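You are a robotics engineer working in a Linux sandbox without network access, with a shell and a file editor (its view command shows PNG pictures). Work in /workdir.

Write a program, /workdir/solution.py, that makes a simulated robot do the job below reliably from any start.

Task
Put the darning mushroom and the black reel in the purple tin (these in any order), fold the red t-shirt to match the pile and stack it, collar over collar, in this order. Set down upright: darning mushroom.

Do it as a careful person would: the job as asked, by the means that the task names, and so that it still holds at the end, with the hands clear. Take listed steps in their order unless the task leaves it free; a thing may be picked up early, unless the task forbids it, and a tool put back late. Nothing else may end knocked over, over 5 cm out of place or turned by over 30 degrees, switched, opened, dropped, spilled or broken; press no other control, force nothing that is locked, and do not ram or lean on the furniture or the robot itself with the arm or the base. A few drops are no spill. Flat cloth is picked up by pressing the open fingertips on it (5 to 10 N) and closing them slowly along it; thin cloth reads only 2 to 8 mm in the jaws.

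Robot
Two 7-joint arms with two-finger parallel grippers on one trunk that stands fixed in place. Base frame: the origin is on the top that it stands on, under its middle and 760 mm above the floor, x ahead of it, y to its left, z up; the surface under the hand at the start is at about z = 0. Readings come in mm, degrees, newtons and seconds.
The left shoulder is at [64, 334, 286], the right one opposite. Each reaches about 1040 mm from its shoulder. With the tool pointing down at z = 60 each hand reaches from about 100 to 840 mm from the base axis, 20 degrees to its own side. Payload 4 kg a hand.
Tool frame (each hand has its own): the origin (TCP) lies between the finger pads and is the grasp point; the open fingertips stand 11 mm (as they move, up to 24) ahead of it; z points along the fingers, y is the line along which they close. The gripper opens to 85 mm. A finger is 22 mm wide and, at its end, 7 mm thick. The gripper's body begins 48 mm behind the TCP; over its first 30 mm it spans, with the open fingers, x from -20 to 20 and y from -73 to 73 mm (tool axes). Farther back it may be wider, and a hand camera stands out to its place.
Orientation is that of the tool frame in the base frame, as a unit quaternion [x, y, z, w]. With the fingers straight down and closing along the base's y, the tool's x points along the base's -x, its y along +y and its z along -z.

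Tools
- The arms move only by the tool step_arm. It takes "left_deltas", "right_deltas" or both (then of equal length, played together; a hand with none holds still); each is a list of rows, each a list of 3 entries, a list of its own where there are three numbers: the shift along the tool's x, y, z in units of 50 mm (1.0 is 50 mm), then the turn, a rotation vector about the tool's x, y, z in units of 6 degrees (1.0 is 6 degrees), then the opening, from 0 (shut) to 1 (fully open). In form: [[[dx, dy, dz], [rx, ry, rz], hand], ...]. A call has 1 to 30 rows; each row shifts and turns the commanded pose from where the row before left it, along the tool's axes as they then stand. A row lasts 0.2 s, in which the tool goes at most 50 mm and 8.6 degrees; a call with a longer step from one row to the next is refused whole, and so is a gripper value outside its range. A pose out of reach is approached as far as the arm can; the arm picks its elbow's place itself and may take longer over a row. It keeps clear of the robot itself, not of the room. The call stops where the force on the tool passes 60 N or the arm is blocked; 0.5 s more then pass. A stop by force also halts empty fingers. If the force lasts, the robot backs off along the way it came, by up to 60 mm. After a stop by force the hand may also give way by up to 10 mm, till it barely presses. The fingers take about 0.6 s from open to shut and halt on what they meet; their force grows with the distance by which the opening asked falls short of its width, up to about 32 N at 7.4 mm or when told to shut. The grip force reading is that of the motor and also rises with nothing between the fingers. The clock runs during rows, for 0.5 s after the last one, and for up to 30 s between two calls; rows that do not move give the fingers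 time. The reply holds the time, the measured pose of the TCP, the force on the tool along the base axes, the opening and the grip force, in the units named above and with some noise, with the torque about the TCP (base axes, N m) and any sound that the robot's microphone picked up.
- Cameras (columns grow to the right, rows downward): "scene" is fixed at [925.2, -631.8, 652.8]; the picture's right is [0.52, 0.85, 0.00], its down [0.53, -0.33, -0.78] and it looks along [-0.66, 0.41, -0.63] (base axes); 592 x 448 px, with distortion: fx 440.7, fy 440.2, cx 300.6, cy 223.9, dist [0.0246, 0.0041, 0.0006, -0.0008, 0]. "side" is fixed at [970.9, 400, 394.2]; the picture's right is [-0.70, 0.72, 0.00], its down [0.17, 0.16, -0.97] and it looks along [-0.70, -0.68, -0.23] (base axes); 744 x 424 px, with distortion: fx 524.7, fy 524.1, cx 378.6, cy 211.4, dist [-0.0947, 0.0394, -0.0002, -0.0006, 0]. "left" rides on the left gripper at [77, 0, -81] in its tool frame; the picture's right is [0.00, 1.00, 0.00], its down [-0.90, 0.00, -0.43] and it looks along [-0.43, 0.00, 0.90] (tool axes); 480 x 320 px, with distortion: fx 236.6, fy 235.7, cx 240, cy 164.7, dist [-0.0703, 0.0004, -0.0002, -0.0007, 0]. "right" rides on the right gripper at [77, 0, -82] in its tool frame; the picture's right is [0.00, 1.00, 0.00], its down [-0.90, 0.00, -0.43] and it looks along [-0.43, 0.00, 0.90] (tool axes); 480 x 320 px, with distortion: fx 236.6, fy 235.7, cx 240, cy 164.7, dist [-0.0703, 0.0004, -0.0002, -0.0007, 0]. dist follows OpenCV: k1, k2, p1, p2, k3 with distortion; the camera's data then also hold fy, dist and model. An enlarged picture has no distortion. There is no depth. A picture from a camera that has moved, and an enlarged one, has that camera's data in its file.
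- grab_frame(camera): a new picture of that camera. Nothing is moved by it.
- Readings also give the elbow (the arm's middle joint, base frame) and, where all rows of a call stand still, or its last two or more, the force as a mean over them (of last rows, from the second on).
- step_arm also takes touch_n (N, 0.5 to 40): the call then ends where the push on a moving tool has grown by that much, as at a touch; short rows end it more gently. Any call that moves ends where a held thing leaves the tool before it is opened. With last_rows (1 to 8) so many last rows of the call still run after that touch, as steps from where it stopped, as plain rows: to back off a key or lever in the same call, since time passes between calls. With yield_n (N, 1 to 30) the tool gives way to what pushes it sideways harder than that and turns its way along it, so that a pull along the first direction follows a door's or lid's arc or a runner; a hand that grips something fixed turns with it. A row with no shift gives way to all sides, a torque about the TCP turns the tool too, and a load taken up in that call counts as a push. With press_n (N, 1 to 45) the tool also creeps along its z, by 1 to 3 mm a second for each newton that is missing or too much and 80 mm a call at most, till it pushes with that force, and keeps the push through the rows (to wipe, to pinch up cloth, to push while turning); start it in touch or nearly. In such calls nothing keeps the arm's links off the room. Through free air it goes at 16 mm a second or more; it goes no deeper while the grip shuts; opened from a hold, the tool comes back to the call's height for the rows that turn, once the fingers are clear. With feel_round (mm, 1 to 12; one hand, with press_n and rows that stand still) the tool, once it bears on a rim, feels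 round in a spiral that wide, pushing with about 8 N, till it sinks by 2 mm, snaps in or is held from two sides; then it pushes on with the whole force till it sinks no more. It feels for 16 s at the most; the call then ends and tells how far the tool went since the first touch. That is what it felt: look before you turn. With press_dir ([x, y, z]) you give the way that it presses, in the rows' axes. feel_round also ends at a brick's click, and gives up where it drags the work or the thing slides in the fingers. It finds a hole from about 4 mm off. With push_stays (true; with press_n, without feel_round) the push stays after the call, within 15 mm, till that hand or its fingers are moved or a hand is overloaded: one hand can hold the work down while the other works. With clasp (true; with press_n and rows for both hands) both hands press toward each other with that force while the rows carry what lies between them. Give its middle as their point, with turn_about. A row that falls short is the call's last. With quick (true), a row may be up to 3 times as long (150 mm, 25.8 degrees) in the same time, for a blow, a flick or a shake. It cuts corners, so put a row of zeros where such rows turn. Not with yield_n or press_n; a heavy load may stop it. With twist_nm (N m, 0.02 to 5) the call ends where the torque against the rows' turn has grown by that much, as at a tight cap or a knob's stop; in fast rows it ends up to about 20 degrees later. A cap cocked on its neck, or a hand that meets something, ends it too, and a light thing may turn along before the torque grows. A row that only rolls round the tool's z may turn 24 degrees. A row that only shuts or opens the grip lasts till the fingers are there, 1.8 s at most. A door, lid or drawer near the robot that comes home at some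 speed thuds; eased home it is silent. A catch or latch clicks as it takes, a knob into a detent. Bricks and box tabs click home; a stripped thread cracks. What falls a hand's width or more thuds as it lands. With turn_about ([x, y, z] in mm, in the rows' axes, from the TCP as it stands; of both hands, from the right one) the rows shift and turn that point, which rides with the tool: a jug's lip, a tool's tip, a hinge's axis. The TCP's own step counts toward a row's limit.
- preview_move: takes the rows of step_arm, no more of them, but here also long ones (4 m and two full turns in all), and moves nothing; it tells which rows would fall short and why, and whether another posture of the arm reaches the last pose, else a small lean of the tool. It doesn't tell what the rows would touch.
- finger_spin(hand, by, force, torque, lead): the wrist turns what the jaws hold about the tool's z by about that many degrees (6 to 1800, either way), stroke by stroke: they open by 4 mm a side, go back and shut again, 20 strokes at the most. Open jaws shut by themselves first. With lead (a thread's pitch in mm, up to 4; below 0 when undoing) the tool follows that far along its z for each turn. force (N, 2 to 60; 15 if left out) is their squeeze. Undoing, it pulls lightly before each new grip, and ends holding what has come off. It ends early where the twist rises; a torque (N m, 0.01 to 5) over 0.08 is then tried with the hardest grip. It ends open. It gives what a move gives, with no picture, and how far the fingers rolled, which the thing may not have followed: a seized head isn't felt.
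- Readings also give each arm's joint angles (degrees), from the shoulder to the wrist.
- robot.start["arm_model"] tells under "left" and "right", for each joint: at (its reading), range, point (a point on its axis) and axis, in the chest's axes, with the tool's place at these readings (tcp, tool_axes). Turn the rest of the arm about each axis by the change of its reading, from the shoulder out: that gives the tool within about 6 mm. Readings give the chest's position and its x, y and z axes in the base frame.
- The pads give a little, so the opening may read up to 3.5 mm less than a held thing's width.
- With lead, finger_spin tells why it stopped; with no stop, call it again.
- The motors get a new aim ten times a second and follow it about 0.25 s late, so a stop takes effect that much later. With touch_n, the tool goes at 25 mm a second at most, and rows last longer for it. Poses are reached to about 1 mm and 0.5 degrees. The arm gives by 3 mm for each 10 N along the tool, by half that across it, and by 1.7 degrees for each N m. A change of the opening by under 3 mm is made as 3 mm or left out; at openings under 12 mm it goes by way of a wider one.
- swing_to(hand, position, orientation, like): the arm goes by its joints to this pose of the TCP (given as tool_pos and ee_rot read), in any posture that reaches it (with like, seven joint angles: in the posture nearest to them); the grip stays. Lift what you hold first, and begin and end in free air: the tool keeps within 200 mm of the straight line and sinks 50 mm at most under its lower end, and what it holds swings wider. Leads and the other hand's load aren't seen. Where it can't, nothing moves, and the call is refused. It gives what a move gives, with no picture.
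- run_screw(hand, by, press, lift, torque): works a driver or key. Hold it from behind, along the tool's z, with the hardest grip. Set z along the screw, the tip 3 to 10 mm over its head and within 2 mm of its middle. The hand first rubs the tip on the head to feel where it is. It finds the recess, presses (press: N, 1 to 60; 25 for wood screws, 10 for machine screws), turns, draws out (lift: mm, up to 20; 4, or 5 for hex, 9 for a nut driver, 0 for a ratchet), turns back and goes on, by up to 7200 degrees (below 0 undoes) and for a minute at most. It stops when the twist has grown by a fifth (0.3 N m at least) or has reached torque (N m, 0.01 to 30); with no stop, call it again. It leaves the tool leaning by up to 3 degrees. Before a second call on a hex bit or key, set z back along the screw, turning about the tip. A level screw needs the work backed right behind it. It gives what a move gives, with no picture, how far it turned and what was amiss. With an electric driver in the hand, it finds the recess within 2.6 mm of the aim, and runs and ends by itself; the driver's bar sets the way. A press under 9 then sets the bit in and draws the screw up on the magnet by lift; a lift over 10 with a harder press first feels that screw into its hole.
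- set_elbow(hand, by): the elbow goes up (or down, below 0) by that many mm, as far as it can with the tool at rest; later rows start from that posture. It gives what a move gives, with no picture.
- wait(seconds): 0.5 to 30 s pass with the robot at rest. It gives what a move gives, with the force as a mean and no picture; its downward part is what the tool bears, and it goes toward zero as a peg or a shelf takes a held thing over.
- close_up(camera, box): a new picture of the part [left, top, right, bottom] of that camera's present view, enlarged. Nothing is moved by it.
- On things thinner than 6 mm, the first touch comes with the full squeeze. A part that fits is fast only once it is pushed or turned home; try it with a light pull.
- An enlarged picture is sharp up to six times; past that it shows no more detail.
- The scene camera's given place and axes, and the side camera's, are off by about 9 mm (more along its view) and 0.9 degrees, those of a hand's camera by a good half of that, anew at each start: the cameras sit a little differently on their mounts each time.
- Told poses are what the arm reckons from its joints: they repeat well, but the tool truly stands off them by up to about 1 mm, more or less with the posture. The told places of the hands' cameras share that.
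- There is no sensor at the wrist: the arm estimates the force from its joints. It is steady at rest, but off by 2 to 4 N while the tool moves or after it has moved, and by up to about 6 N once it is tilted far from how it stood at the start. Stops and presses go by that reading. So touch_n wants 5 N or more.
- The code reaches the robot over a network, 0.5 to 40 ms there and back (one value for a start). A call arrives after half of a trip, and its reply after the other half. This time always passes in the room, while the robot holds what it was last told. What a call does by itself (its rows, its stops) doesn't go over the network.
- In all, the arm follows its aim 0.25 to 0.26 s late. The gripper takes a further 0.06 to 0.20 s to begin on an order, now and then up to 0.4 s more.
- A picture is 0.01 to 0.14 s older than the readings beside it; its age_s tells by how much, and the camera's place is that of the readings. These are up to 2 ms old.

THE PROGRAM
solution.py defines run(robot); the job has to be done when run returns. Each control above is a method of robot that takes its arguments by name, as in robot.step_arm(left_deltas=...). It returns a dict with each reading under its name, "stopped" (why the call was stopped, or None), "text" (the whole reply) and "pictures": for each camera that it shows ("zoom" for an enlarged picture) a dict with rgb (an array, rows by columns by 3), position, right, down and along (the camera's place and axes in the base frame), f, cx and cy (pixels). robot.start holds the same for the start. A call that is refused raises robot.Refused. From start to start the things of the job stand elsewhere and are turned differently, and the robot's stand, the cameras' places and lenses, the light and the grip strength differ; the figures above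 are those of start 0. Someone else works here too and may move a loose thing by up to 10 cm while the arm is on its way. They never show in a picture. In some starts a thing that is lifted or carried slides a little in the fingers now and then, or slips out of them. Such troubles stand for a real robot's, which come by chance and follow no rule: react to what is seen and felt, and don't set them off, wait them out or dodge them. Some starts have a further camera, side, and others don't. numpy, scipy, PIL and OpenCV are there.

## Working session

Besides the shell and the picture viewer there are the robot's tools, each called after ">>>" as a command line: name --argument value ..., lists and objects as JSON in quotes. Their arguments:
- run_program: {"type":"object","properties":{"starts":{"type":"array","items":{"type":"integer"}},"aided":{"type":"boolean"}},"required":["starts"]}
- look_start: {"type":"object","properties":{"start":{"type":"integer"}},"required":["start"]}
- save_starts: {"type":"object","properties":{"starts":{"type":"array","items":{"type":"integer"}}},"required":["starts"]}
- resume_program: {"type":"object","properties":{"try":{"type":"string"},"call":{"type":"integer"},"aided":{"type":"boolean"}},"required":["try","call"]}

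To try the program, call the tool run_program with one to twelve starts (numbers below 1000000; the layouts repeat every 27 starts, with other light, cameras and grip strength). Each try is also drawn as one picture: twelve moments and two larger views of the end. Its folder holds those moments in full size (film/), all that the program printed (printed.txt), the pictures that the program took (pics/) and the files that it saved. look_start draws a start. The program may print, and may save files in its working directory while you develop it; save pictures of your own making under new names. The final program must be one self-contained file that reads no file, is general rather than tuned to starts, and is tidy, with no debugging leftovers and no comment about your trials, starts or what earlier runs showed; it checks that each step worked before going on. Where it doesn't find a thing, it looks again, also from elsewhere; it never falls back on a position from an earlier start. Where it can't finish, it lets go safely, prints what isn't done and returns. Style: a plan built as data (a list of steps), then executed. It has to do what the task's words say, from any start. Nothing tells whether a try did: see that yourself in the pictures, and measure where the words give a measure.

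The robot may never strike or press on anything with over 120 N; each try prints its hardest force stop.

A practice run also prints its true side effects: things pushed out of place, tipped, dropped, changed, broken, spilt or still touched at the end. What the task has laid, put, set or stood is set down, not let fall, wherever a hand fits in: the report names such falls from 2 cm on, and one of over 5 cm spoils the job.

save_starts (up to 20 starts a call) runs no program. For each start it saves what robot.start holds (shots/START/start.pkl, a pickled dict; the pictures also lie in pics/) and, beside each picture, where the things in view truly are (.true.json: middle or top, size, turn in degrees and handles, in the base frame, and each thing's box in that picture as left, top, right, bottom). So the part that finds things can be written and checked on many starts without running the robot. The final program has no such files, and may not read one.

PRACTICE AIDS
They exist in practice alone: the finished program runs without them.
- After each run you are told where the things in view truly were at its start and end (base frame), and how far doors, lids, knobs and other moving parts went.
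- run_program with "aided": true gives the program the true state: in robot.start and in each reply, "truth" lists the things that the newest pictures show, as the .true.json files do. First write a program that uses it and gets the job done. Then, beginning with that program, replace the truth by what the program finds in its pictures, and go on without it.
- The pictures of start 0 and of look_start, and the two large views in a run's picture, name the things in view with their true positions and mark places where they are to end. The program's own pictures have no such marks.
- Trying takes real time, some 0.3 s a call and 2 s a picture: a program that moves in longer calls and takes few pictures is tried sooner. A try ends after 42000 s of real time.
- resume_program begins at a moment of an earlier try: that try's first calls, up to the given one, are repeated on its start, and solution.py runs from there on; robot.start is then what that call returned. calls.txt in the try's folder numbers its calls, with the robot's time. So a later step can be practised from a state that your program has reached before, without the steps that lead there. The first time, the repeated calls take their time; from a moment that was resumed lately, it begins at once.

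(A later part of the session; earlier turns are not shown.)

```bash
cd /workdir; cat src/i_fold.py src/j_job.py
```

```text
# ---------------------------------------------------------------- folding and stacking

SHOULDER_HOLD, SHOULDER_INSET, PAST_HEM, LAY_LEAD, FRONT_SEAM = 66.0, 52.0, 24.0, 11.0, 0.06

# Where along the shirt a side crease is gauged, and how much cloth a fold needs to spare there.
CREASE_GAUGES, FOLD_SLACKS = (70.0, 320.0), (1.0, 13.0)

# How far the shirt may be pulled along before it is halved, lest it end too near the robot, and at what price.
PULLS = ((120.0, 5.0), (0.0, 0.0), (60.0, 3.0), (180.0, 7.0))


def halving_move(frame, edges, hem, pull, drift=0.0):
    """Pulls the shirt along by its shoulders, met at these places of the frame, and turns them over past the hem."""
    holds = {hand: Hold(frame.at(along - SHOULDER_INSET, across), -frame.axis, 0, 4, 12, SHOULDER_INSET, 3.0)
             for hand, (along, across) in zip(HANDS, edges)}
    spots = [{hand: hold.spot + share * pull * frame.axis for hand, hold in holds.items()} for share in (0.1, 1)]
    pulling = [({hand: np.r_[spot, 22] for hand, spot in stage.items()}, 0.0) for stage in spots if pull]
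    top, foot = frame.at(np.mean(edges, 0)[0] - SHOULDER_INSET + pull), frame.at(hem + pull) + drift
    axis = unit(top - foot)
    upper, lower = Frame(top, axis), Frame(foot + (SHOULDER_INSET - PAST_HEM) * axis, axis)
    landings = {hand: np.r_[lower.at(*upper.local(spot) * [-1, 1]), 24] for hand, spot in spots[1].items()}
    return Move(holds, pulling + folding_course(spots[1], landings), -(SHOULDER_INSET + 6) * axis, steadiness=0.008)


def stack_move(frame, edges, collar, crease, desk):
    """Lifts the folded shirt by its shoulders and its hem and lays it on the pile, the crease first."""
    holds, pile, middle = {}, desk.pile, (collar + crease) / 2
    for hand, (along, across) in zip(HANDS, edges):
        holds[hand] = Hold(frame.at(along + SHOULDER_INSET, across), frame.axis, desk.level(frame.at(middle)),
                           7, 12, SHOULDER_INSET, 6.2)
    along, across = np.mean(edges, 0) + [SHOULDER_INSET, 0]
    line = Frame(pile.at(along - middle - LAY_LEAD, across), pile.axis)
    course = laying_course(holds, edges[0][1] - edges[1][1] + 8, line, 1, crease - along, 30, PILE_TOP + 10)
    for (points, _), hanging in zip(course, (1, 1, 1, 1, 0.5, 0)):
        for hand, edge in zip(HANDS, edges):
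            points[hand] += (edge[0] + SHOULDER_INSET - along) * np.r_[(1 - hanging) * pile.axis, -hanging]
    return Move(holds, course, -(SHOULDER_INSET + 6) * pile.axis, corners_of(pile, *desk.pile_size), steadiness=0.008)


class Shirt:
    """Spreads, folds and stacks the red t-shirt; its frame runs from the middle of the hem to the collar."""

    def __init__(self, eyes, desk):
        self.eyes, self.desk, self.hands = eyes, desk, ClothHands(eyes)
        self.spreader = Spreader(self)
        self.expected = ring(desk.shirt_place, 140)
        self.frame = self.hand = self.view = None

    def look(self, z=5.0):
        self.hand, self.view, sheet, mask = self.eyes.inspect(is_red, z, 0.2 * SHIRT_AREA, self.expected)
        cloth = Cloth(sheet, mask, self.view.from_above(sheet, z)[0])
        self.expected = cloth.outline[::len(cloth.outline) // 14]
        return cloth

    def shows_front(self, frame, z=5.0):
        collar = corners_of(Frame(frame.at(NAPE[0] - 45), frame.axis), 170, 200)
        close = self.eyes.close_up(self.hand, self.view, at_level(collar, z))
        return neckline(close, Frame(frame.at(NAPE[0]), frame.axis), z, is_red) > FRONT_SEAM

    def handle(self, moves, cloth, limit):
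        move = self.hands.make(moves, cloth, limit)
        if move and move.outcome is not None:
            self.expected = move.outcome
        return move

    def spread(self):
        self.frame = self.spreader.spread()

    def creases(self, cloth, side):
        """How far from the middle this side is to be creased, given how wide the other side has come out."""
        half = self.desk.pile_size[1] / 2 - 2
        along, across = (self.frame.local(cloth.outline) * [1, -side]).T
        others = np.array([np.median(across[(np.abs(along - u) < 50) & (across > 0)]) for u in CREASE_GAUGES])
        return half + np.where(others < half + 35, (half - others).clip(-7, 10), 0)

    def flap_holds(self, cloth, side, creases, allowance):
        """Holds on what lies beyond the side crease: the sleeve and the hem's corner, or else the farthest bulge."""
        along, across = (self.frame.local(cloth.outline) * [1, side]).T
        beyond = across - np.interp(along, CREASE_GAUGES, creases)

        def hold(u):
            edge = across[np.abs(along - u) < 7].max()
            return Hold(self.frame.at(u, side * (edge - INSET + 2)), -side * left_of(self.frame.axis))

        if beyond.max() < allowance:
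            return []
        corner = (across - along).argmax()
        sleeve = np.where(along > 240, across - 0.2 * np.abs(along - 325), 0).argmax()
        if beyond[corner] > 25 and beyond[sleeve] > 25:
            return [hold(along[sleeve]), hold(along[corner] + 15)]
        farthest = along[beyond > beyond.max() - 4]
        return [hold(max(np.median(farthest), along[corner] + 15))]

    def flap_move(self, holds, creases):
        """Turns the holds over the crease; a sleeve lands higher, as it comes to lie on more cloth."""
        landings = {}
        for hand, hold in holds.items():
            along, across = self.frame.local(hold.spot)
            crease = np.interp(along, CREASE_GAUGES, creases + FOLD_SLACKS)
            place = self.frame.at(along, np.sign(across) * (crease - max(abs(across) - crease, 16)))
            landings[hand] = np.r_[place, 23 if along > 240 else 15]
        stroke = STROKE * next(iter(holds.values())).inward
        spots = {hand: hold.spot for hand, hold in holds.items()}
        return Move(holds, folding_course(spots, landings), stroke, steadiness=0.002)

    def check_length(self, cloth):
        (hem, _), (top, _) = cloth.extent(self.frame)
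        if abs(hem - 10) > 40 or abs(top - NECK[0] + 5) > 35:
            raise Untidy("the shirt has shifted")

    def fold_side(self, side):
        for allowance in (20, 20, 22, 28, 34):
            cloth = self.look()
            self.check_length(cloth)
            creases = self.creases(cloth, side)
            holds = self.flap_holds(cloth, side, creases, allowance)
            if not holds:
                return
            both = [self.flap_move(dict(zip(HANDS, order)), creases) for order in itertools.permutations(holds, 2)]
            single = [self.flap_move({hand: holds[0]}, creases) for hand in HANDS]
            if not (self.handle(both, cloth, 2.5 * FEASIBLE) or self.handle(single, cloth, 6 * FEASIBLE)):
                raise Untidy("a side of the shirt lies out of reach")
        raise Untidy("a side of the shirt does not stay folded in")

    def folded(self, cloth, length):
        """Sets the frame on the folded shirt's middle line; gives its lower and upper end, if it is square."""
        inner = cloth.sheet.distance(opened(cloth.mask, 10)) < 1
        box = rectangle(cloth.sheet, inner)[0]
        axis = toward(heading(self.frame.axis) + wrap(heading(box.axis) - heading(self.frame.axis), 90))
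        self.frame = Frame(box.origin - axis * self.frame.local(box.origin)[0], axis)
        least, most = cloth.extent(self.frame)
        size = most - least
        if (np.abs(size - [length, self.desk.pile_size[1]]) > [0.1 * length, 22]).any():
            raise Untidy("the folded shirt is not of the pile's size")
        if cloth.sheet.area(cloth.mask) < 0.84 * size.prod():
            raise Untidy("the folded shirt is not square")
        return least[0], most[0]

    def shoulder_edges(self, cloth, end):
        """Where the left and the right pinch meet the shoulders, at the frame's upper (1) or lower (-1) end."""
        along, across = (self.frame.local(cloth.points) * [end, 1]).T
        neck = np.percentile(across[along > along.max() - 16], [2, 98]).mean().clip(-9, 9)
        places = neck + SHOULDER_HOLD, neck - SHOULDER_HOLD
        return np.array([(end * along[np.abs(across - place) < 6].max(), place) for place in places])

    def as_held(self, edges, offsets):
        """The edges made as uneven as the two pinches came out, so that the hands carry the shirt without skew."""
        return edges + np.outer((offsets - offsets.mean(0)) @ self.frame.axis, [1, 0])

    def turn_down(self, cloth):
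        """Turns the shoulders down onto the hem, which is looked for again on the way since a pull makes it drift."""
        hem, pull = self.folded(cloth, NECK[0] - 10)[0], self.spreader.placer.ending(self.frame)[1]
        edges, plan = self.shoulder_edges(cloth, 1), partial(halving_move, self.frame, hem=hem, pull=pull)
        end = cloth.outline[self.frame.local(cloth.outline)[:, 0] < hem + 70] + pull * self.frame.axis

        def steer(offsets):
            held = self.as_held(edges, offsets)
            yield plan(held).course, slice(-2)
            drift = self.hands.find_edge(HANDS, end, 8, 10 + pull / 3)
            yield plan(held, drift=0.0 if drift is None else drift).course, slice(-2, None)

        if not self.handle([replace(plan(edges), steer=steer)], cloth, 6 * FEASIBLE):
            raise Untidy("the shoulders lie out of reach")
        self.expected = corners_of(Frame(self.frame.at(hem + pull + 85), self.frame.axis), *self.desk.pile_size)

    def halve(self):
        cloth = self.look(8)
        if np.ptp(cloth.extent(self.frame)[:, 0]) > 0.75 * NECK[0]:
            self.turn_down(cloth)
            cloth = self.look(12)
        self.folded(cloth, self.desk.pile_size[0])

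    def stack(self):
        if not self.desk.level(self.expected.mean(0)):
            self.desk.find_pile(corners_of(self.desk.pile, *self.desk.pile_size))
            self.put_on_pile(self.look(12))
        self.frame, half = self.desk.pile, self.desk.pile_size / 2
        for attempt in range(3):
            cloth = self.look(PILE_TOP + 10)
            if np.abs(cloth.extent(self.desk.pile) - [-half, half]).max() < 22 + 2 * attempt:
                self.folded(cloth, self.desk.pile_size[0])
                return
            if attempt < 2:
                self.put_on_pile(cloth)
        raise Untidy("the shirt does not lie square on the pile")

    def put_on_pile(self, cloth):
        collar, crease = self.folded(cloth, self.desk.pile_size[0])
        edges = self.shoulder_edges(cloth, -1)
        plan = partial(stack_move, self.frame, collar=collar, crease=crease, desk=self.desk)

        def steer(offsets):
            yield plan(self.as_held(edges, offsets)).course, slice(None)

        if not self.handle([replace(plan(edges), steer=steer)], cloth, 6 * FEASIBLE):
            raise Untidy("the folded shirt cannot be carried to the pile")


# ---------------------------------------------------------------- the job

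class Job:
    """The robot's parts, and what has been found of the things."""

    def __init__(self, robot):
        self.arms = Arms(robot, Planner(robot.start))
        self.eyes = Eyes(robot, self.arms)
        self.tin = self.shirt = None

    def find_tin(self):
        self.tin = Tin(self.eyes)

    def survey_desk(self):
        desk = Desk(self.eyes, self.tin)
        self.arms.planner.heights = desk.heights
        self.shirt = Shirt(self.eyes, desk)

    def let_go(self):
        """Lowers whatever the hands may hold till they touch, opens them and raises them."""
        arms = self.arms
        holding = [hand for hand in HANDS if arms.pose[hand][GAP] == 0 and arms.gap(hand) > HELD_GAP]
        with suppress(Trouble):
            if holding:
                arms.carry([{hand: moved(arms.pose[hand], up=min(0, 90 - arms.pose[hand][2])) for hand in holding}])
                arms.move({hand: moved(arms.pose[hand], up=min(0, 15 - arms.pose[hand][2])) for hand in holding},
                          step=5, touch_n=6)
        for hand in HANDS:
            with suppress(Trouble):
                if arms.pose[hand][GAP] < 40:
                    arms.shift([hand], gap=42)
                if arms.pose[hand][2] < 110:
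                    arms.shift([hand], up=110 - arms.pose[hand][2])


@dataclass
class Step:
    """A part of the job; the plan goes on without one that is not needed by those after it."""
    name: str
    action: object
    tries: int = 5
    needed: bool = True


SPREAD = Step("spread the shirt face down", lambda job: job.shirt.spread(), 8)
PLAN = [
    Step("calibrate the hand cameras", lambda job: job.eyes.calibrate()),
    Step("find the tin", lambda job: job.find_tin()),
    Step("stand the darning mushroom in the tin", lambda job: job.tin.stow(MUSHROOM), needed=False),
    Step("stand the black reel in the tin", lambda job: job.tin.stow(REEL), needed=False),
    Step("survey the desk", lambda job: job.survey_desk()),
    SPREAD,
    Step("fold in the shirt's left side", lambda job: job.shirt.fold_side(1)),
    Step("fold in the shirt's right side", lambda job: job.shirt.fold_side(-1)),
    Step("fold the shirt's upper half down", lambda job: job.shirt.halve()),
    Step("stack the shirt on the pile", lambda job: job.shirt.stack()),
]


def run(robot):
    job, index, failures, undone = Job(robot), 0, [0] * len(PLAN), []
    while index < len(PLAN):
        step = PLAN[index]
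        try:
            step.action(job)
            index += 1
        except (Trouble, robot.Refused) as trouble:
            print(f"{step.name}: {trouble}")
            job.let_go()
            failures[index] += 1
            if failures[index] < step.tries:
                index = PLAN.index(SPREAD) if isinstance(trouble, Untidy) else index
            else:
                end = len(PLAN) if step.needed else index + 1
                undone, index = undone + [left.name for left in PLAN[index:end]], end
    print("not done: " + "; ".join(undone) if undone else "all steps are done")
```

```bash
cd /workdir; cat src/g_cloth.py
```

```text
# ---------------------------------------------------------------- handling cloth

INSET, THIN, HELD_GAP, PINCH_HOVER, IN_TURN, MOST_PITCH = 24.0, 2.0, 0.5, 70.0, 2.5, 15.0
LEANS = np.arange(-54.0, 55, 6)


def heel(lean):
    """How far the middle of a leaning fingertip lies beside its lower corner."""
    return 10 * np.cos(np.radians(lean)) * np.clip(lean / 11, -1, 1)


@dataclass
class Hold:
    """A pinch at an edge: the inner finger comes down on the spot and the outer one sweeps the edge up to it."""
    spot: np.ndarray
    inward: np.ndarray
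    ground: float = 0.0
    thickness: float = THIN
    leeway: float = 35.0
    inset: float = INSET
    least_gap: float = HELD_GAP

    @property
    def gap(self):
        return self.inset + 16

    def variants(self):
        """The hold itself and turned about its spot, each with a cost."""
        return [(2.0 * abs(way), replace(self, inward=toward(heading(self.inward) + way * self.leeway)))
                for way in (0, 1, -1)]

    def aim(self, yaw):
        side, lean = left_of(self.inward), np.radians(LEANS)
        tilts = LEANS[:, None] * side + np.degrees(np.arcsin(self.thickness / self.gap)) * self.inward
        height = (self.ground - 0.5 + self.thickness / 2 + 10 * np.abs(np.sin(lean))
                  - (FINGERTIP - finger_length(self.gap)) * np.cos(lean))
        place = self.spot - self.gap / 2 * self.inward + heel(LEANS)[:, None] * side
        return Aim(np.c_[place, height], yaw, self.gap, tilts=tilts)

    def heights(self, pose):
        """How high the inner and the outer fingertip stand."""
        axes, half = axes_of(pose), max(pose[GAP], self.thickness) / 2
        way = np.sign(axes[:2, 1] @ self.inward)
        corners = np.array([[(x, side * (half + y), finger_length(2 * half)) for x in (-11, 11) for y in (0, 7)]
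                            for side in (way, -way)])
        return tcp_of(pose)[2] + (corners @ axes[2]).min(1)

    def seated(self, pose, heights):
        """The pose pitched and raised so that its fingertips stand at these heights, the inner one at any rate."""
        pose = pose.copy()
        for _ in range(4):
            pitch, misses = pose[TILT] @ self.inward, heights - self.heights(pose)
            wanted = pitch + np.degrees((misses[0] - misses[1]) / (max(pose[GAP], self.thickness) + 7))
            pose[TILT] += (np.clip(wanted, 0, MOST_PITCH) - pitch) * self.inward
        return moved(pose, up=heights[0] - self.heights(pose)[0])

    def closing(self, pose, share):
        """The pose part way through shutting on the inner finger, with both fingertips kept down."""
        return self.seated(moved(pose, share * (self.gap / 2 - 2) * self.inward, gap=(1 - share) * self.gap),
                           self.heights(pose))


def landing_aim(point, yaw):
    """An aim for letting go, with no finger lower than the point and little lean along the closing line."""
    ahead, sideways = (grid.ravel()[:, None] for grid in np.meshgrid(LEANS, np.arange(-24.0, 25, 8)))
    rise = 10 * np.abs(np.sin(np.radians(ahead))) + 15 * np.abs(np.sin(np.radians(sideways)))
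    return Aim(point + rise * [0, 0, 1], yaw, tilts=ahead * toward(yaw) + sideways * toward(yaw + 90),
               extra=(sideways[:, 0] / 12) ** 2)


@dataclass
class Move:
    """Pinch, carry along a course of ({hand: point}, turn), and let go with a stroke that lays the edge flat.

    A hand that changes its lean twists the cloth in it; `steadiness` is the weight given to avoiding that.
    `steer` is told how far from their holds the hands have pinched, and yields courses with the stages to run.
    """
    holds: dict
    course: list
    stroke: np.ndarray
    outcome: np.ndarray = None
    span: float = 0.0
    cost: float = 0.0
    relay: object = None
    steadiness: float = 0.0
    steer: object = None
    yaws: dict = None
    pinches: list = None
    path: list = None

    def key(self):
        return id(self.course), self.steadiness, tuple(self.yaws.values())

    def relaxed(self, price=0.0):
        """The move with less weight on steady hands."""
        return replace(self, steadiness=self.steadiness / 4, cost=self.cost + price)


def laying_profile(depth, run_up):
    """Places along and above the ground through which cloth of that depth is lowered so that it trails."""
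    return ((depth + 75 + run_up, depth + 36), (depth - 25 + 0.9 * run_up, depth - 20),
            (0.6 * depth + 0.2 * run_up, 0.6 * depth), (50, 48), (0, 10))


def laying_course(holds, span, frame, side, depth, run_up, level=0.0):
    """Lifts the cloth till it hangs, and lowers it while moving, so that it trails along the frame's axis."""
    spots, profile = {hand: hold.spot for hand, hold in holds.items()}, laying_profile(depth, run_up)
    across = {hand: side * span / 2 * (1 if hand == "left" else -1) for hand in holds}
    if len(holds) == 2:
        turn = wrap(heading(side * left_of(frame.axis)) - heading(spots["left"] - spots["right"]))
    else:
        turn = wrap(heading(frame.axis) - heading(*(hold.inward for hold in holds.values())))
    course = [({hand: np.r_[frame.at(along, across[hand]), level + height] for hand in holds}, turn)
              for along, height in profile]
    middle, top = np.mean(list(spots.values()), 0), frame.at(profile[0][0])
    lift = Frame(middle + 0.3 * (top - middle), toward(heading(side * left_of(frame.axis)) - 0.7 * turn))
    height = depth + level + 30 if level else 0.85 * depth
    return [({hand: np.r_[lift.at(side * across[hand]), height] for hand in holds}, 0.3 * turn)] + course


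def folding_course(spots, landings):
    """Arcs over which the held edges turn over from these spots to their landing points."""
    course = []
    for angle in np.radians([35, 70, 110, 145, 180]):
        share, points = (1 - np.cos(angle)) / 2, {}
        for hand, spot in spots.items():
            start = np.r_[spot, 4]
            way = landings[hand] - start
            points[hand] = start + share * way + [0, 0, (6 + 0.35 * norm(way)) * np.sin(angle)]
        course.append((points, 0.0))
    return course


def hovering(hands, poses, up=PINCH_HOVER):
    """The poses with these hands raised."""
    return {hand: moved(pose, up=up * (hand in hands)) for hand, pose in poses.items()}


class ClothHands:
    """Plans and makes moves with cloth in one hand or both."""

    def __init__(self, eyes):
        self.eyes, self.arms, self.planner = eyes, eyes.arms, eyes.planner
        self.thicknesses, self.missed, self.moves_made = [], [], 0

    def grips(self, hand, hold):
        """The best few ways for a hand to take this hold, with its camera on either side.

        Each is its whole cost, the part of it that is due to turning the hold, the hold and the yaw.
        """
        grips, bearing = [], self.planner.bearing(hand, hold.spot)
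        for side in (90, -90):
            options = []
            for cost, variant in hold.variants():
                yaw = bearing + wrap(heading(variant.inward) + side - bearing)
                options.append((cost + self.planner.fit({hand: variant.aim(yaw)})[1], cost, variant, yaw))
            grips += sorted(options, key=lambda option: option[0])[:2]
        grips.sort(key=lambda grip: grip[0])
        return [grip for grip in grips if grip[0] < grips[0][0] + 4 * FEASIBLE]

    def stage(self, move, points, turn, last):
        """Poses for one stage of a course, with the hands turned as far as they can, and the cost."""
        aims, twist = {}, 0.0
        pinches = {hand: poses[hand] for hands, poses in move.pinches for hand in hands}
        for hand, point in points.items():
            bearing, wanted = self.planner.bearing(hand, point), move.yaws[hand] + turn
            yaw = np.clip(wanted, bearing - 130, bearing + 130)
            twist += (yaw - wanted) ** 2 * ((len(points) - 0.97) / 625 + move.steadiness)
            point = point + (not move.span) * np.r_[heel(lean_of(pinches[hand])) * toward(yaw), 0]
            aim = Aim(point, yaw)
            if last:
                before, after = (landing_aim(point + share * np.r_[move.stroke, 0], yaw) for share in (0, 1))
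                costs = [self.planner.options(hand, landing)[1] for landing in (before, after)]
                aim = replace(before, extra=before.extra + (costs[1] - costs[0]).clip(0))
            aims[hand] = aim.steadied(pinches[hand], move.steadiness)
        poses, cost = self.planner.fit(aims)
        return poses, cost + twist

    def trace(self, move, bound=np.inf):
        """Poses along a move's course and their worst cost; gives up once that passes the bound."""
        path, worst = [], 0.0
        for points, turn in reversed(move.course):
            if worst < bound:
                poses, cost = self.stage(move, points, turn, not path)
                path, worst = [poses] + path, max(worst, cost)
        return path, worst

    def pinch_aim(self, move, hand):
        """The aim for a hold, which favours the leans that the hand can still have where it lets go."""
        aim, (points, turn) = move.holds[hand].aim(move.yaws[hand]), move.course[-1]
        landing = landing_aim(points[hand], move.yaws[hand] + turn)
        changes = aim.leans()[:, None] - landing.leans()
        costs = (self.planner.options(hand, landing)[1] + move.steadiness * changes ** 2).min(1)
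        return replace(aim, extra=costs - costs.min())

    def pinches(self, move):
        """The cost and the list of (hands, poses) for taking the holds at once or, where it is tight, in turn."""
        holds, aims = move.holds, {hand: self.pinch_aim(move, hand) for hand in move.holds}
        poses, cost = self.planner.fit(aims)
        options = [(cost, [(list(holds), poses)])]
        for one, two in itertools.permutations(holds, 2) if cost > IN_TURN + 1 else ():
            waiting = Aim(np.r_[holds[two].spot, holds[two].ground + PINCH_HOVER + 20], move.yaws[two], holds[two].gap)
            first, first_cost = self.planner.fit({one: aims[one], two: waiting})
            place = first[one][:2] + holds[one].gap / 2 * holds[one].inward
            holding = Aim(np.r_[place, holds[one].ground + 26], move.yaws[one])
            second, cost = self.planner.fit({two: aims[two], one: holding.steadied(first[one], move.steadiness / 4)})
            options.append((IN_TURN + first_cost + cost, [([one], first), ([two], second)]))
        return min(options, key=lambda option: option[0])

    def plan(self, move, bound, barred):
        """The move with the cheapest hand poses filled in, or None if it costs more than the bound."""
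        best = None
        base = move.cost + 8 * sum(norm(hold.spot - spot) < 30 for hold in move.holds.values() for spot in self.missed)
        for grips in itertools.product(*(self.grips(hand, hold) for hand, hold in move.holds.items())):
            alone, turning, holds, yaws = (dict(zip(move.holds, values)) for values in zip(*grips))
            option = replace(move, holds=holds, yaws=yaws)
            if base + sum(alone.values()) < bound and option.key() not in barred:
                cost, option.pinches = self.pinches(option)
                cost += base + sum(turning.values())
                option.path, worst = self.trace(option, bound - cost)
                if cost + worst < bound:
                    bound = option.cost = cost + worst
                    best = option
        return best

    def choose(self, moves, limit=3 * FEASIBLE, barred=()):
        """The cheapest of these moves, or None if all of them cost more than the limit."""
        best = None
        for move in sorted(moves, key=lambda move: move.cost):
            bound = best.cost if best else limit
            if move.cost < bound:
                best = self.plan(move, bound, barred) or best
        return best

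    def get_ready(self, move):
        """Brings the hands over the holds; tells whether the arms can make the whole move from there."""
        way = [poses for hands, pinch in move.pinches for poses in (hovering(hands, pinch), pinch)] + move.path
        try:
            self.arms.travel(way[0], way[1:])
        except Shortfall:
            return False
        return self.arms.can_follow(way[1:2] + self.planner.ease({**self.arms.pose, **way[1]}, way[2:]))

    def make(self, moves, cloth, limit):
        """Makes the cheapest of these moves that the arms can follow, and gives it; None if there is none."""
        moves, barred = list(moves), []
        moves += [move.relaxed(FEASIBLE) for move in moves if move.steadiness]
        while len(barred) < 6:
            move = self.choose(moves, limit, barred)
            if move is None:
                break
            if self.get_ready(move):
                self.perform(move, cloth)
                return move
            barred.append(move.key())
        return None

    def find_edge(self, hands, edge, z, reach):
        """How far an edge lies from these points, by a close look from the hands; None if it is not within reach."""
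        sheet = Sheet(edge.mean(0), np.ptp(edge, axis=0).max() / 2 + reach + 40, 1.0)
        pictures = [self.eyes.view(hand).from_above(sheet, z) for hand in hands]
        red = opened(np.all([is_red(rgb) | ~seen for rgb, seen in pictures], 0), 1)
        unseen = np.all([~seen for _, seen in pictures], 0)
        nearest = ndimage.distance_transform_edt(unseen, return_distances=False, return_indices=True)
        distance = sheet.distance(red[tuple(nearest)])
        shifts = np.array(list(itertools.product(np.arange(-reach, reach + 1), repeat=2)))
        misfit = np.abs(sheet.read(distance, edge + shifts[:, None])).clip(0, 10).mean(1)
        return shifts[(misfit + 1.9 * norm(shifts) / reach).argmin()] if misfit.min() < 8.5 else None

    def correction(self, hand, hold, cloth):
        """How far a hold lies from where it was seen before."""
        distances = norm(cloth.outline - (hold.spot - hold.inset * hold.inward))
        shift = self.find_edge([hand], cloth.outline[distances < max(38, distances.min() + 10)], hold.ground + 6, 24.0)
        if shift is None:
            raise Trouble("the cloth is not where it was seen")
        return shift

    def check_holds(self, hands):
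        if any(self.arms.gap(hand) < HELD_GAP for hand in hands):
            raise Trouble("the cloth is not in the fingers")

    def press_on(self, holds, poses, force):
        """Touches down with the inner fingers and then with the outer ones; gives poses in which both press."""
        arms, steep, inner = self.arms, {}, {}
        arms.come_down({hand: hold.seated(poses[hand], np.full(2, hold.ground - 2)) for hand, hold in holds.items()})
        for hand, hold in holds.items():
            inner[hand] = hold.heights(arms.now(hand))[0]
            outer = max(hold.ground, inner[hand] - hold.thickness - 5)
            steep[hand] = hold.seated(poses[hand], np.array([inner[hand] + 3, outer]))
        arms.move(hovering(steep, steep, 2), hovering(steep, steep, -3.5), rows=2)
        return {hand: hold.seated(poses[hand], np.r_[inner[hand], hold.heights(arms.now(hand))[1]] - GIVE * force)
                for hand, hold in holds.items()}

    def pinch(self, holds, poses, cloth):
        """Presses the open fingertips on the cloth and closes them along it; a hand with too little tries again."""
        arms = self.arms
        poses = {hand: moved(poses[hand], self.correction(hand, hold, cloth)) for hand, hold in holds.items()}
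        arms.move(hovering(poses, poses, 55), hovering(poses, poses, 32))
        for force, enough in ((10, 1.0), (14, 1.0), (18, 0.5)):
            pressed = self.press_on({hand: holds[hand] for hand in poses}, poses, force)
            shares = np.linspace(0, 1, 1 + int(max(hold.gap for hold in holds.values()) / 5))
            arms.move(*({hand: holds[hand].closing(pose, share) for hand, pose in pressed.items()} for share in shares))
            poses = {hand: moved(pose, 5 * holds[hand].inward) for hand, pose in poses.items()
                     if arms.gap(hand) < max(HELD_GAP, enough * holds[hand].least_gap)}
            if not poses:
                return
            arms.shift(poses, gap=18)
            arms.move(hovering(poses, poses, 14), rows=2)
        self.missed += [holds[hand].spot for hand in poses]
        raise Trouble("the cloth does not come into the fingers")

    def stretch(self, span):
        """Raises the two holds and draws them apart to this span, or till the cloth is taut; gives the span."""
        arms = self.arms
        height = max(pose[2] for pose in arms.pose.values()) + 80
        arms.carry([self.planner.fit({hand: Aim(np.r_[pose[:2], height], pose[YAW], liked=pose[TILT])
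                                      for hand, pose in arms.pose.items()})[0]])
        line = arms.pose["left"][:2] - arms.pose["right"][:2]
        if span < norm(line) + 6:
            return norm(line)
        widening = unit(line) * (span - norm(line)) / 2
        slack = arms.move(self.planner.fit({
            hand: Aim(pose[:3] + np.r_[widening * way, 0], pose[YAW], liked=pose[TILT])
            for (hand, pose), way in zip(arms.pose.items(), (1, -1))})[0], step=5, touch_n=5)
        self.check_holds(HANDS)
        return norm(arms.pose["left"][:2] - arms.pose["right"][:2]) - (0 if slack else 10)

    def narrowed(self, move, span):
        """The path for a held line of another length, with the change shared as suits the arms best."""
        options = []
        for share in (0.5, 0.0, 1.0):
            course = []
            for points, turn in move.course:
                change = unit(points["right"] - points["left"]) * (move.span - span)
                course.append(({"left": points["left"] + share * change,
                                "right": points["right"] - (1 - share) * change}, turn))
            path, cost = self.trace(replace(move, course=course))
            options.append((cost + abs(share - 0.5) * abs(move.span - span) / 20, path))
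        return min(options, key=lambda option: option[0])[1]

    def perform(self, move, cloth):
        arms, places = self.arms, {}
        for hands, poses in move.pinches:
            if places:
                holding = {hand: np.r_[place, poses[hand][2:]] for hand, place in places.items()}
                arms.carry([hovering(hands, {**poses, **holding})])
            self.pinch({hand: move.holds[hand] for hand in hands}, poses, cloth)
            places.update({hand: arms.pose[hand][:2] for hand in hands})
        self.thicknesses, self.missed = [arms.gap(hand) for hand in move.holds], []
        self.moves_made += 1
        if move.steer:
            for course, stages in move.steer(np.array([places[hand] - move.holds[hand].spot for hand in HANDS])):
                arms.carry(self.trace(replace(move, course=course))[0][stages])
        else:
            arms.carry(self.narrowed(move, self.stretch(move.span)) if move.span else move.path)
        self.check_holds(move.holds)
        self.let_go(move.holds, move.stroke)

    def let_go(self, hands, stroke):
        """Opens the jaws, tips the standing edge over with one finger and presses it down."""
        steps = ((0, 0, 18), (0, 0, 30), (0, 1, 30), (0.1, 4, 30), (0.4, 6, 30), (0.72, 2, 30), (0.95, -5, 30),
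                 (1, -9, 30), (1, -9, 30), (1, 20, 30), (1, 66, 30))
        self.arms.move(*({hand: moved(self.arms.pose[hand], share * stroke, up, gap) for hand in hands}
                         for share, up, gap in steps))
```

```bash
cd /workdir; cat src/h_spread.py src/f_desk.py
```

```text
# ---------------------------------------------------------------- spreading the shirt

FURTHER_MOVE, PLEATS, STROKE, RUN_UP, MOST_RELAYS, MOST_MOVES = 5.0, 20.0, 34.0, 100.0, 9, 46
RELAY_PAIRS = [(a, b) for a, b in itertools.permutations(CORNERS, 2) if a[0] == b[0] or a[1] == b[1]]

# The ground that the laid cloth covers, behind and beside the held line.
LINE_SHAPE = mirrored([(-30, 0), (120, 55), (250, 70), (390, 70), (505, 30)])
LONG_SHAPE = mirrored([(-15, 0), (-15, 120), (0, 255), (110, 240), (220, 200), (330, 155), (330, 0)])
DEEP_SHAPE = mirrored([(-20, 60), (-10, 170), (120, 200), (250, 235), (350, 220), (430, 170), (430, 0)])
FLAT_SHAPE = np.r_[PATTERN, mirrored([(0, 50), (0, 105), (85, 158), (170, 158)])]


def corner_grip(corner, pair):
    """The way from a corner of a held pair to its pinch, and the pinch's inward direction, in the shirt's frame."""
    name, side = corner
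    if name == "cuff":
        return INSET * CORNER_INWARD[corner], CORNER_INWARD[corner]
    if pair[0][0] == pair[1][0]:
        return np.array([INSET, -18.0 * side]), np.array([1.0, 0.0])
    return np.array([18.0, -INSET * side]), np.array([0.0, -side])


def spots_of(pair, face):
    """Where two corners are pinched, in the frame of a shirt that lies face down (1) or face up (-1)."""
    return [(CORNERS[corner] + corner_grip(corner, pair)[0]) * [1, face] for corner in pair]


class Relay:
    """Laying the shirt flat by two of its corners, with a given face down."""

    def __init__(self, pair, face):
        self.pair, self.face = pair, face
        self.kind = pair[0][0] if pair[0][0] == pair[1][0] else "side"
        self.finishes = face == 1 and self.kind == "hem"
        left, right = spots_of(pair, face)
        middle, trailing = (left + right) / 2, left_of(unit(right - left))
        self.side = np.sign(trailing @ (SHIRT_MIDDLE - middle))
        self.held = Frame(middle, self.side * trailing)
        self.span, self.shape = norm(left - right), self.held.local(FLAT_SHAPE)

    def leaves_smooth(self, smooth):
        """Hanging from the cuffs shakes pleats out, hanging from the hem keeps them, and from a side makes them."""
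        return self.kind == "cuff" or self.kind == "hem" and smooth

    def result(self, frames):
        """The shirt's frames after it has been laid from these frames of the held line."""
        origin, ahead = (frames.at(*self.held.local(np.array(point))) for point in ((0.0, 0.0), (1.0, 0.0)))
        return Frame(origin, ahead - origin)


class Placer:
    """Finds where on the desk the shirt can be laid so that the next moves are in reach."""

    def __init__(self, desk, hands):
        self.desk, self.hands, self.planner = desk, hands, hands.planner
        self.relays = [Relay(pair, face) for pair in RELAY_PAIRS for face in (1, -1)]
        axes = toward(np.arange(0.0, 360, 10))
        self.frames = Frame(np.repeat(desk.places, len(axes), 0), np.tile(axes, (len(desk.places), 1)))
        self.samples = []
        self.sample_folds()
        self.least_cost = min(cost + self.side_cost(frame) for cost, frame in self.samples)
        self.rankings = self.rank_relays()

    @staticmethod
    def spaced(frames, cost, count, distance, angle):
        """The cheapest frames, with their costs, that differ by that distance or that angle."""
        cost, chosen = cost.copy(), []
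        while len(chosen) < count and cost.min() < np.inf:
            best = Frame(frames.origin[cost.argmin()], frames.axis[cost.argmin()])
            chosen.append((cost.min(), best))
            cost[(norm(frames.origin - best.origin) < distance) & (frames.axis @ best.axis > toward(angle)[0])] = np.inf
        return chosen

    def layings(self, hands, span, side, shape, overhang, run_up=0.0):
        """The better frames for the held line, with cloth of this shape trailing along their axes, and their costs."""
        frames, depth = self.frames, shape[:, 0].max()

        def reach(along, z):
            if len(hands) == 1:
                return self.planner.reach(hands[0], frames.at(along), z)
            return self.planner.reach_of_both(frames.at(along, side * span / 2), frames.at(along, -side * span / 2), z)

        cost = np.maximum(reach(0, 0), reach(*laying_profile(depth, run_up)[0]))
        keep = np.argsort(cost + self.desk.crowding(frames.at(depth * 0.9), 40))[:len(cost) // 5]
        frames, cost = Frame(frames.origin[keep], frames.axis[keep]), cost[keep]
        cost += np.max([self.desk.crowding(frames.at(u, v), overhang) for u, v in shape], 0)
        cost += 0.3 * np.max([self.desk.crowding(frames.at(u + 40 + 0.5 * run_up, v), 250)
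                              for u, v in shape if u > depth / 2], 0)
        return frames, cost

    def rank(self, hands, span, side, shape, afterwards, overhang):
        frames, cost = self.layings(hands, span, side, shape, overhang)
        return self.spaced(frames, cost + afterwards(frames), 3, 70, 18)

    def side_cost(self, frames):
        """A cost for folding in the sides of a shirt that lies in these frames."""
        return np.max([self.planner.reach_of_either(frames.at(u, side * v))
                       + self.desk.crowding(frames.at(u, side * v), -5)
                       for side in (1, -1) for u, v in ((-20, 80), (10, 150), (325, 225), (440, 70))], 0)

    def ending(self, frame):
        """The cost of folding a shirt in this frame in half and of stacking it, and how far to pull it for that."""
        before, after = ([(along, SHOULDER_HOLD), (along, -SHOULDER_HOLD)] for along in (NECK[0] - 6, -PAST_HEM))
        best = 5 * FEASIBLE, 0.0
        for pull, price in PULLS:
            swept = corners_of(Frame(frame.at(NECK[0] - 60 + pull / 2), frame.axis), pull, 190)
            price += self.desk.crowding(swept, 250).max()
            halving = self.hands.choose([halving_move(frame, before, 0, pull).relaxed(price)], best[0])
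            stacking = halving and self.hands.choose([stack_move(
                Frame(frame.at(pull), frame.axis), after, -PAST_HEM - 6, 193, self.desk).relaxed(price)], best[0])
            if stacking:
                best = max(halving.cost, stacking.cost), pull
        return best

    def sample_folds(self):
        """Rates the last moves in frames all over the desk, and then more densely among the better ones."""
        frames = self.frames
        ends = [self.planner.reach_of_both(frames.at(u, SHOULDER_HOLD), frames.at(u, -SHOULDER_HOLD))
                for u in (120, 400)]
        turn = np.abs(wrap(heading(frames.axis) - heading(self.desk.pile.axis)))
        cost = self.side_cost(frames) + np.max(ends, 0) + over(turn - 60, 15)
        for count, distance, angle in ((60, 45, 15), (30, 30, 8), (20, 20, 8)):
            chosen = self.spaced(frames, cost, count, distance, angle)
            self.samples += [(self.ending(frame)[0], frame) for _, frame in chosen]
            cost = self.folding_cost(frames)

    def folding_cost(self, frames):
        """A cost for folding and stacking a shirt that lies face down in these frames, from the samples around."""
        weights = np.array([np.exp(-(norm(frames.origin - frame.origin) / 30) ** 2
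                                   - (norm(frames.axis - frame.axis) / 0.2) ** 2) for _, frame in self.samples])
        costs = np.array([cost for cost, _ in self.samples])
        return self.side_cost(frames) + (costs @ weights + 0.03 * 5 * FEASIBLE) / (weights.sum(0) + 0.03)

    def rank_relays(self):
        """The best frames for each relay of a smooth or a pleated shirt, rated with all the moves that must follow."""
        layings, picks, costs = {}, {}, {}
        for relay in self.relays:
            layings[relay] = frames, cost = self.layings(HANDS, relay.span, relay.side, relay.shape, -10, RUN_UP)
            result = relay.result(frames)
            picks[relay] = {pair: self.planner.reach_of_both(*(result.at(*spot) for spot in spots_of(pair, relay.face)))
                            for pair in RELAY_PAIRS}
            costs[relay, True] = cost + (self.folding_cost(result) if relay.finishes else np.inf)
            costs[relay, False] = costs[relay, True] + PLEATS
        for _ in range(4):
            least = {key: cost.min() for key, cost in costs.items()}
            for relay, smooth in costs:
                onward = np.min([picks[relay][other.pair] + least[other, relay.leaves_smooth(smooth)]
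                                 for other in self.relays], 0)
                costs[relay, smooth] = np.minimum(costs[relay, smooth], layings[relay][1] + FURTHER_MOVE + onward)
        least = {smooth: min(costs[relay, smooth].min() for relay in self.relays) for smooth in (True, False)}
        return {(relay, smooth): self.spaced(layings[relay][0], cost - least[smooth], 4, 70, 18)
                for (relay, smooth), cost in costs.items()}

    def line_frames(self, hand):
        def afterwards(frames):
            ends = frames.at(0), frames.at(460)
            return np.minimum(self.planner.reach_of_both(*ends), self.planner.reach_of_both(*ends[::-1]))
        if hand not in self.rankings:
            self.rankings[hand] = self.rank([hand], 0, 1, LINE_SHAPE, afterwards, -45)
        return self.rankings[hand]

    def sheet_frames(self, span, side, shape):
        def afterwards(frames):
            far = shape[:, 0].max() - 30
            return 0.4 * self.planner.reach_of_both(frames.at(far, side * 150), frames.at(far, -side * 150))
        if (span, side) not in self.rankings:
            self.rankings[span, side] = self.rank(HANDS, span, side, shape, afterwards, -30)
        return self.rankings[span, side]


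class Spreader:
    """Turns the heap into a flat shirt, face down, one looked-at move after the other."""

    def __init__(self, shirt):
        self.shirt, self.desk, self.hands = shirt, shirt.desk, shirt.hands
        self.placer = Placer(shirt.desk, shirt.hands)
        self.last, self.blind_lays, self.doubts, self.tried = None, 0, 0, []

    def laying(self, holds, span, side, shape, ranking, extra, relay=None):
        for cost, frame in ranking:
            course = laying_course(holds, span, frame, side, shape[:, 0].max(), RUN_UP if relay else 0)
            lift, top = (np.array(list(points.values()))[:, :2] for points, _ in course[:2])
            sweep = self.desk.crowding(np.r_[lift, (lift + top) / 2], 200).max()
            yield Move(holds, course, -STROKE * frame.axis, np.array([frame.at(u, v) for u, v in shape]), span,
                       0.7 * cost + extra + 0.3 * sweep, relay)

    def hold_at(self, tip):
        spot = tip.point + INSET * tip.inward
        return Hold(spot, tip.inward, self.desk.level(spot))

    def usable(self, *tips):
        """Whether one hand can pinch this tip, or the left and the right hand these two."""
        return all(self.desk.overhang(tip.point) < 5 for tip in tips) and (
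            len(tips) == 1 or self.hands.planner.reach_of_both(*(tip.point for tip in tips)) < 14)

    def drags(self, cloth):
        """Hanging the shirt from one tip and drawing it out into a line."""
        tips = [tip for tip in cloth.tips() if self.usable(tip)][:4]
        if len(tips) < 2:
            others = (cloth.tip_at(point) for point in cloth.outline[::len(cloth.outline) // 6])
            tips += filter(self.usable, others)
        for tip, hand in itertools.product(tips, HANDS):
            yield from self.laying({hand: self.hold_at(tip)}, 0, 1, LINE_SHAPE, self.placer.line_frames(hand),
                                   40 * (tip.share - 0.2) + 0.5)

    def stretches(self, tips, extra):
        """Stretching the shirt between two tips, whichever corners they may be."""
        span, shape = (470, LONG_SHAPE) if norm(tips[0].point - tips[1].point) > 345 else (290, DEEP_SHAPE)
        for order, side in itertools.product(itertools.permutations(tips), (1, -1)):
            if self.usable(*order):
                holds = {hand: self.hold_at(tip) for hand, tip in zip(HANDS, order)}
                yield from self.laying(holds, span, side, shape, self.placer.sheet_frames(span, side, shape), extra)

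    def untanglings(self, cloth):
        """The two ends of a line; after a stretch, the tip that hung lowest and one of those that were held."""
        tips = cloth.tips()
        if self.last is None or len(tips) < 2 or self.blind_lays >= 3:
            return
        held = [pose[:2] for pose in self.last.path[-1].values()]
        near = [min(tips, key=lambda tip: norm(tip.point - spot) + 150 * tip.share) for spot in held]
        if len(held) == 1:
            far = max(tips, key=lambda tip: norm(tip.point - held[0]) - 200 * tip.share)
        else:
            line = Frame(held[0], unit(held[1] - held[0]))
            far = max(tips, key=lambda tip: abs(line.local(tip.point)[1]) - 500 * tip.share)
        for tip, thickness in zip(near, self.hands.thicknesses):
            if norm(tip.point - far.point) > (300 if len(held) == 1 else 170):
                yield from self.stretches((tip, far), 15 * tip.share + 0.8 * thickness - 7)

    def relayings(self, cloth, lie, frame, face):
        """Laying the shirt flat by two neighbouring corners that are in sight."""
        corners = cloth.corners(lie, frame)
        smooth = lie.level if lie.folded else cloth.roughness(frame) < self.tolerance()
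        for relay in self.placer.relays:
            pair = [(name, side * face) for name, side in relay.pair]
            if all(corner in corners for corner in pair) and self.usable(*(corners[corner] for corner in pair)):
                repeats = len(list(itertools.takewhile(relay.kind.__eq__, reversed(self.tried))))
                holds, doubt = {}, (2.0 if smooth and relay.kind == "hem" else 8.0) * repeats
                for hand, corner in zip(HANDS, pair):
                    tip, (offset, inward) = corners[corner], map(frame.turned, corner_grip(corner, pair))
                    holds[hand] = self.hold_at(tip)
                    if corner[0] == "hem" and cloth.distance(tip.point + offset) < -9:
                        holds[hand] = replace(holds[hand], spot=tip.point + offset, inward=inward)
                    doubt += over(norm(tip.point - frame.at(*CORNERS[corner])) - 15, 20)
                yield from self.laying(holds, relay.span + 12, relay.side, relay.shape,
                                       self.placer.rankings[relay, smooth], doubt, relay)

    def tolerance(self):
        return 0.9 + 0.1 * min(self.doubts, 5)

    def can_be_folded(self, cloth, frame):
        """Whether the shirt lies smooth and in reach; each refusal makes the next verdict milder."""
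        cost = self.placer.side_cost(frame) + self.placer.ending(frame)[0]
        good = max(cloth.roughness(frame), cost / (self.placer.least_cost + 2 * FEASIBLE)) < self.tolerance()
        self.doubts += not good
        return good

    def spread(self):
        """Gives the frame of the flat shirt."""
        self.last = None
        while self.hands.moves_made < MOST_MOVES:
            cloth, move = self.shirt.look(), None
            lie, frame = cloth.recognise()
            if lie:
                face = self.last.relay.face if lie.folded and self.last and self.last.relay else 1
                if cloth.distance(frame.at(NAPE[0] - 30)) < 0 and self.shirt.shows_front(frame):
                    face = -1
                if face == 1 and not lie.folded and self.can_be_folded(cloth, frame):
                    self.tried = []
                    return frame
            untanglings, self.last = list(self.untanglings(cloth)), None
            if lie and len(self.tried) < MOST_RELAYS:
                move = self.shirt.handle(self.relayings(cloth, lie, frame, face), cloth, 6 * FEASIBLE)
                self.tried += [move.relay.kind] if move else []
            if move is None:
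                move = self.shirt.handle(untanglings, cloth, 3 * FEASIBLE)
                self.blind_lays += 1
            if move is None:
                move, self.blind_lays, self.tried = self.shirt.handle(self.drags(cloth), cloth, 8 * FEASIBLE), 0, []
            if move is None:
                raise Trouble("the shirt lies out of reach")
            self.last = move
        raise Trouble("the shirt does not come to lie flat")


# ---------------------------------------------------------------- the desk

PILE_TOP, PILE_EDGE, PILE_RIM, PILE_AREA = 51.0, 42.0, 8.0, 40000.0
WORK_DEPTH, TALL_HEIGHT = 595.0, 220.0


class Desk:
    """The pile, with its axis from collar to bottom edge, and the free part of the table beside it."""

    def __init__(self, eyes, tin):
        self.eyes, self.tin = eyes, tin
        self.pile = self.pile_size = None
        self.shirt_place = eyes.search(is_red, 20, 0.2 * SHIRT_AREA)
        views = [self.find_pile(ring(eyes.search(is_yellow, PILE_TOP, PILE_AREA), 160))]
        across = self.pile.local(self.shirt_place)[1]
        for along in (-40, -290):
            strip = corners_of(Frame(self.pile.at(along, across), self.pile.axis), 330, 660)
            views.append(eyes.overlook(at_level(strip, 0), (520, 600))[1])
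        self.sheet = Sheet(self.pile.at(-150, across), 800, 4.0)
        free = self.free_ground(views)
        self.clearances = self.sheet.distance(~free & (self.overhang(self.sheet.points) < -10))
        self.places = self.sheet.points[::6, ::6][free[::6, ::6]]

    def find_pile(self, expected):
        hand, view, sheet, mask = self.eyes.inspect(is_yellow, PILE_EDGE, PILE_AREA, expected)
        frame, size = rectangle(sheet, opened(mask, 3))
        if not 0.75 < size.prod() / PILE_AREA < 1.3:
            raise Trouble("the pile is not seen clearly")
        close = self.eyes.close_up(hand, view, at_level(corners_of(frame, *size + 30), PILE_TOP))
        ends = [neckline(close, Frame(frame.at(way * (size[0] / 2 - 14)), way * frame.axis), PILE_TOP, is_yellow)
                for way in (1, -1)]
        self.pile, self.pile_size = Frame(frame.origin, frame.axis * np.sign(ends[1] - ends[0])), size + PILE_RIM
        return view

    def overhang(self, points):
        """How far points lie beyond the table, which is trusted only as far out as the pile's board reaches."""
        return dot(points - self.pile.origin, self.pile.axis) - (self.pile_size[0] / 2 + 26)

    def free_ground(self, views):
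        sheet = self.sheet
        wood, plain, shirt = (np.zeros(sheet.points.shape[:2], bool) for _ in range(3))
        for view in views:
            rgb, seen = view.from_above(sheet, 0)
            for mask, match in zip((wood, plain, shirt), (*table_tops(rgb), is_red(rgb))):
                mask |= match & seen
        shirt = sheet.distance(largest(opened(shirt, 2))) < 25
        blocked = sheet.fill(corners_of(self.pile, *self.pile_size + 30)) | (self.overhang(sheet.points) > 0)
        blocked |= sheet.distance(sheet.fill(corners_of(self.tin.frame, *TIN_SIZE))) < 28
        for centre, radius, _ in self.eyes.planner.columns:
            blocked |= norm(sheet.points - centre) < radius + 5
        plain = largest(opened(closed(plain, 1) & ~blocked, 3) | shirt)
        free = closed(opened(wood, 1) | plain, 3) & ~blocked
        labels = ndimage.label(~free)[0]
        specks = (np.bincount(labels.ravel()) * sheet.step ** 2 < 700)[labels]
        return largest(opened(free | specks, 12))

    def heights(self, points):
        """How high the things at these places may be; at the back of the desk they may be tall."""
        clearance, at_back = self.sheet.read(self.clearances, points), self.overhang(points) < -WORK_DEPTH
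        return np.where(at_back & (clearance < 75), TALL_HEIGHT, CLUTTER_HEIGHT * (clearance < 25))

    def level(self, point):
        return PILE_TOP * (np.abs(self.pile.local(point)) < self.pile_size / 2 + 5).all()

    def crowding(self, points, overhang=0.0):
        """A cost for cloth at these places."""
        return over(24 - self.sheet.read(self.clearances, points), 14) + over(self.overhang(points) - overhang, 12)
```

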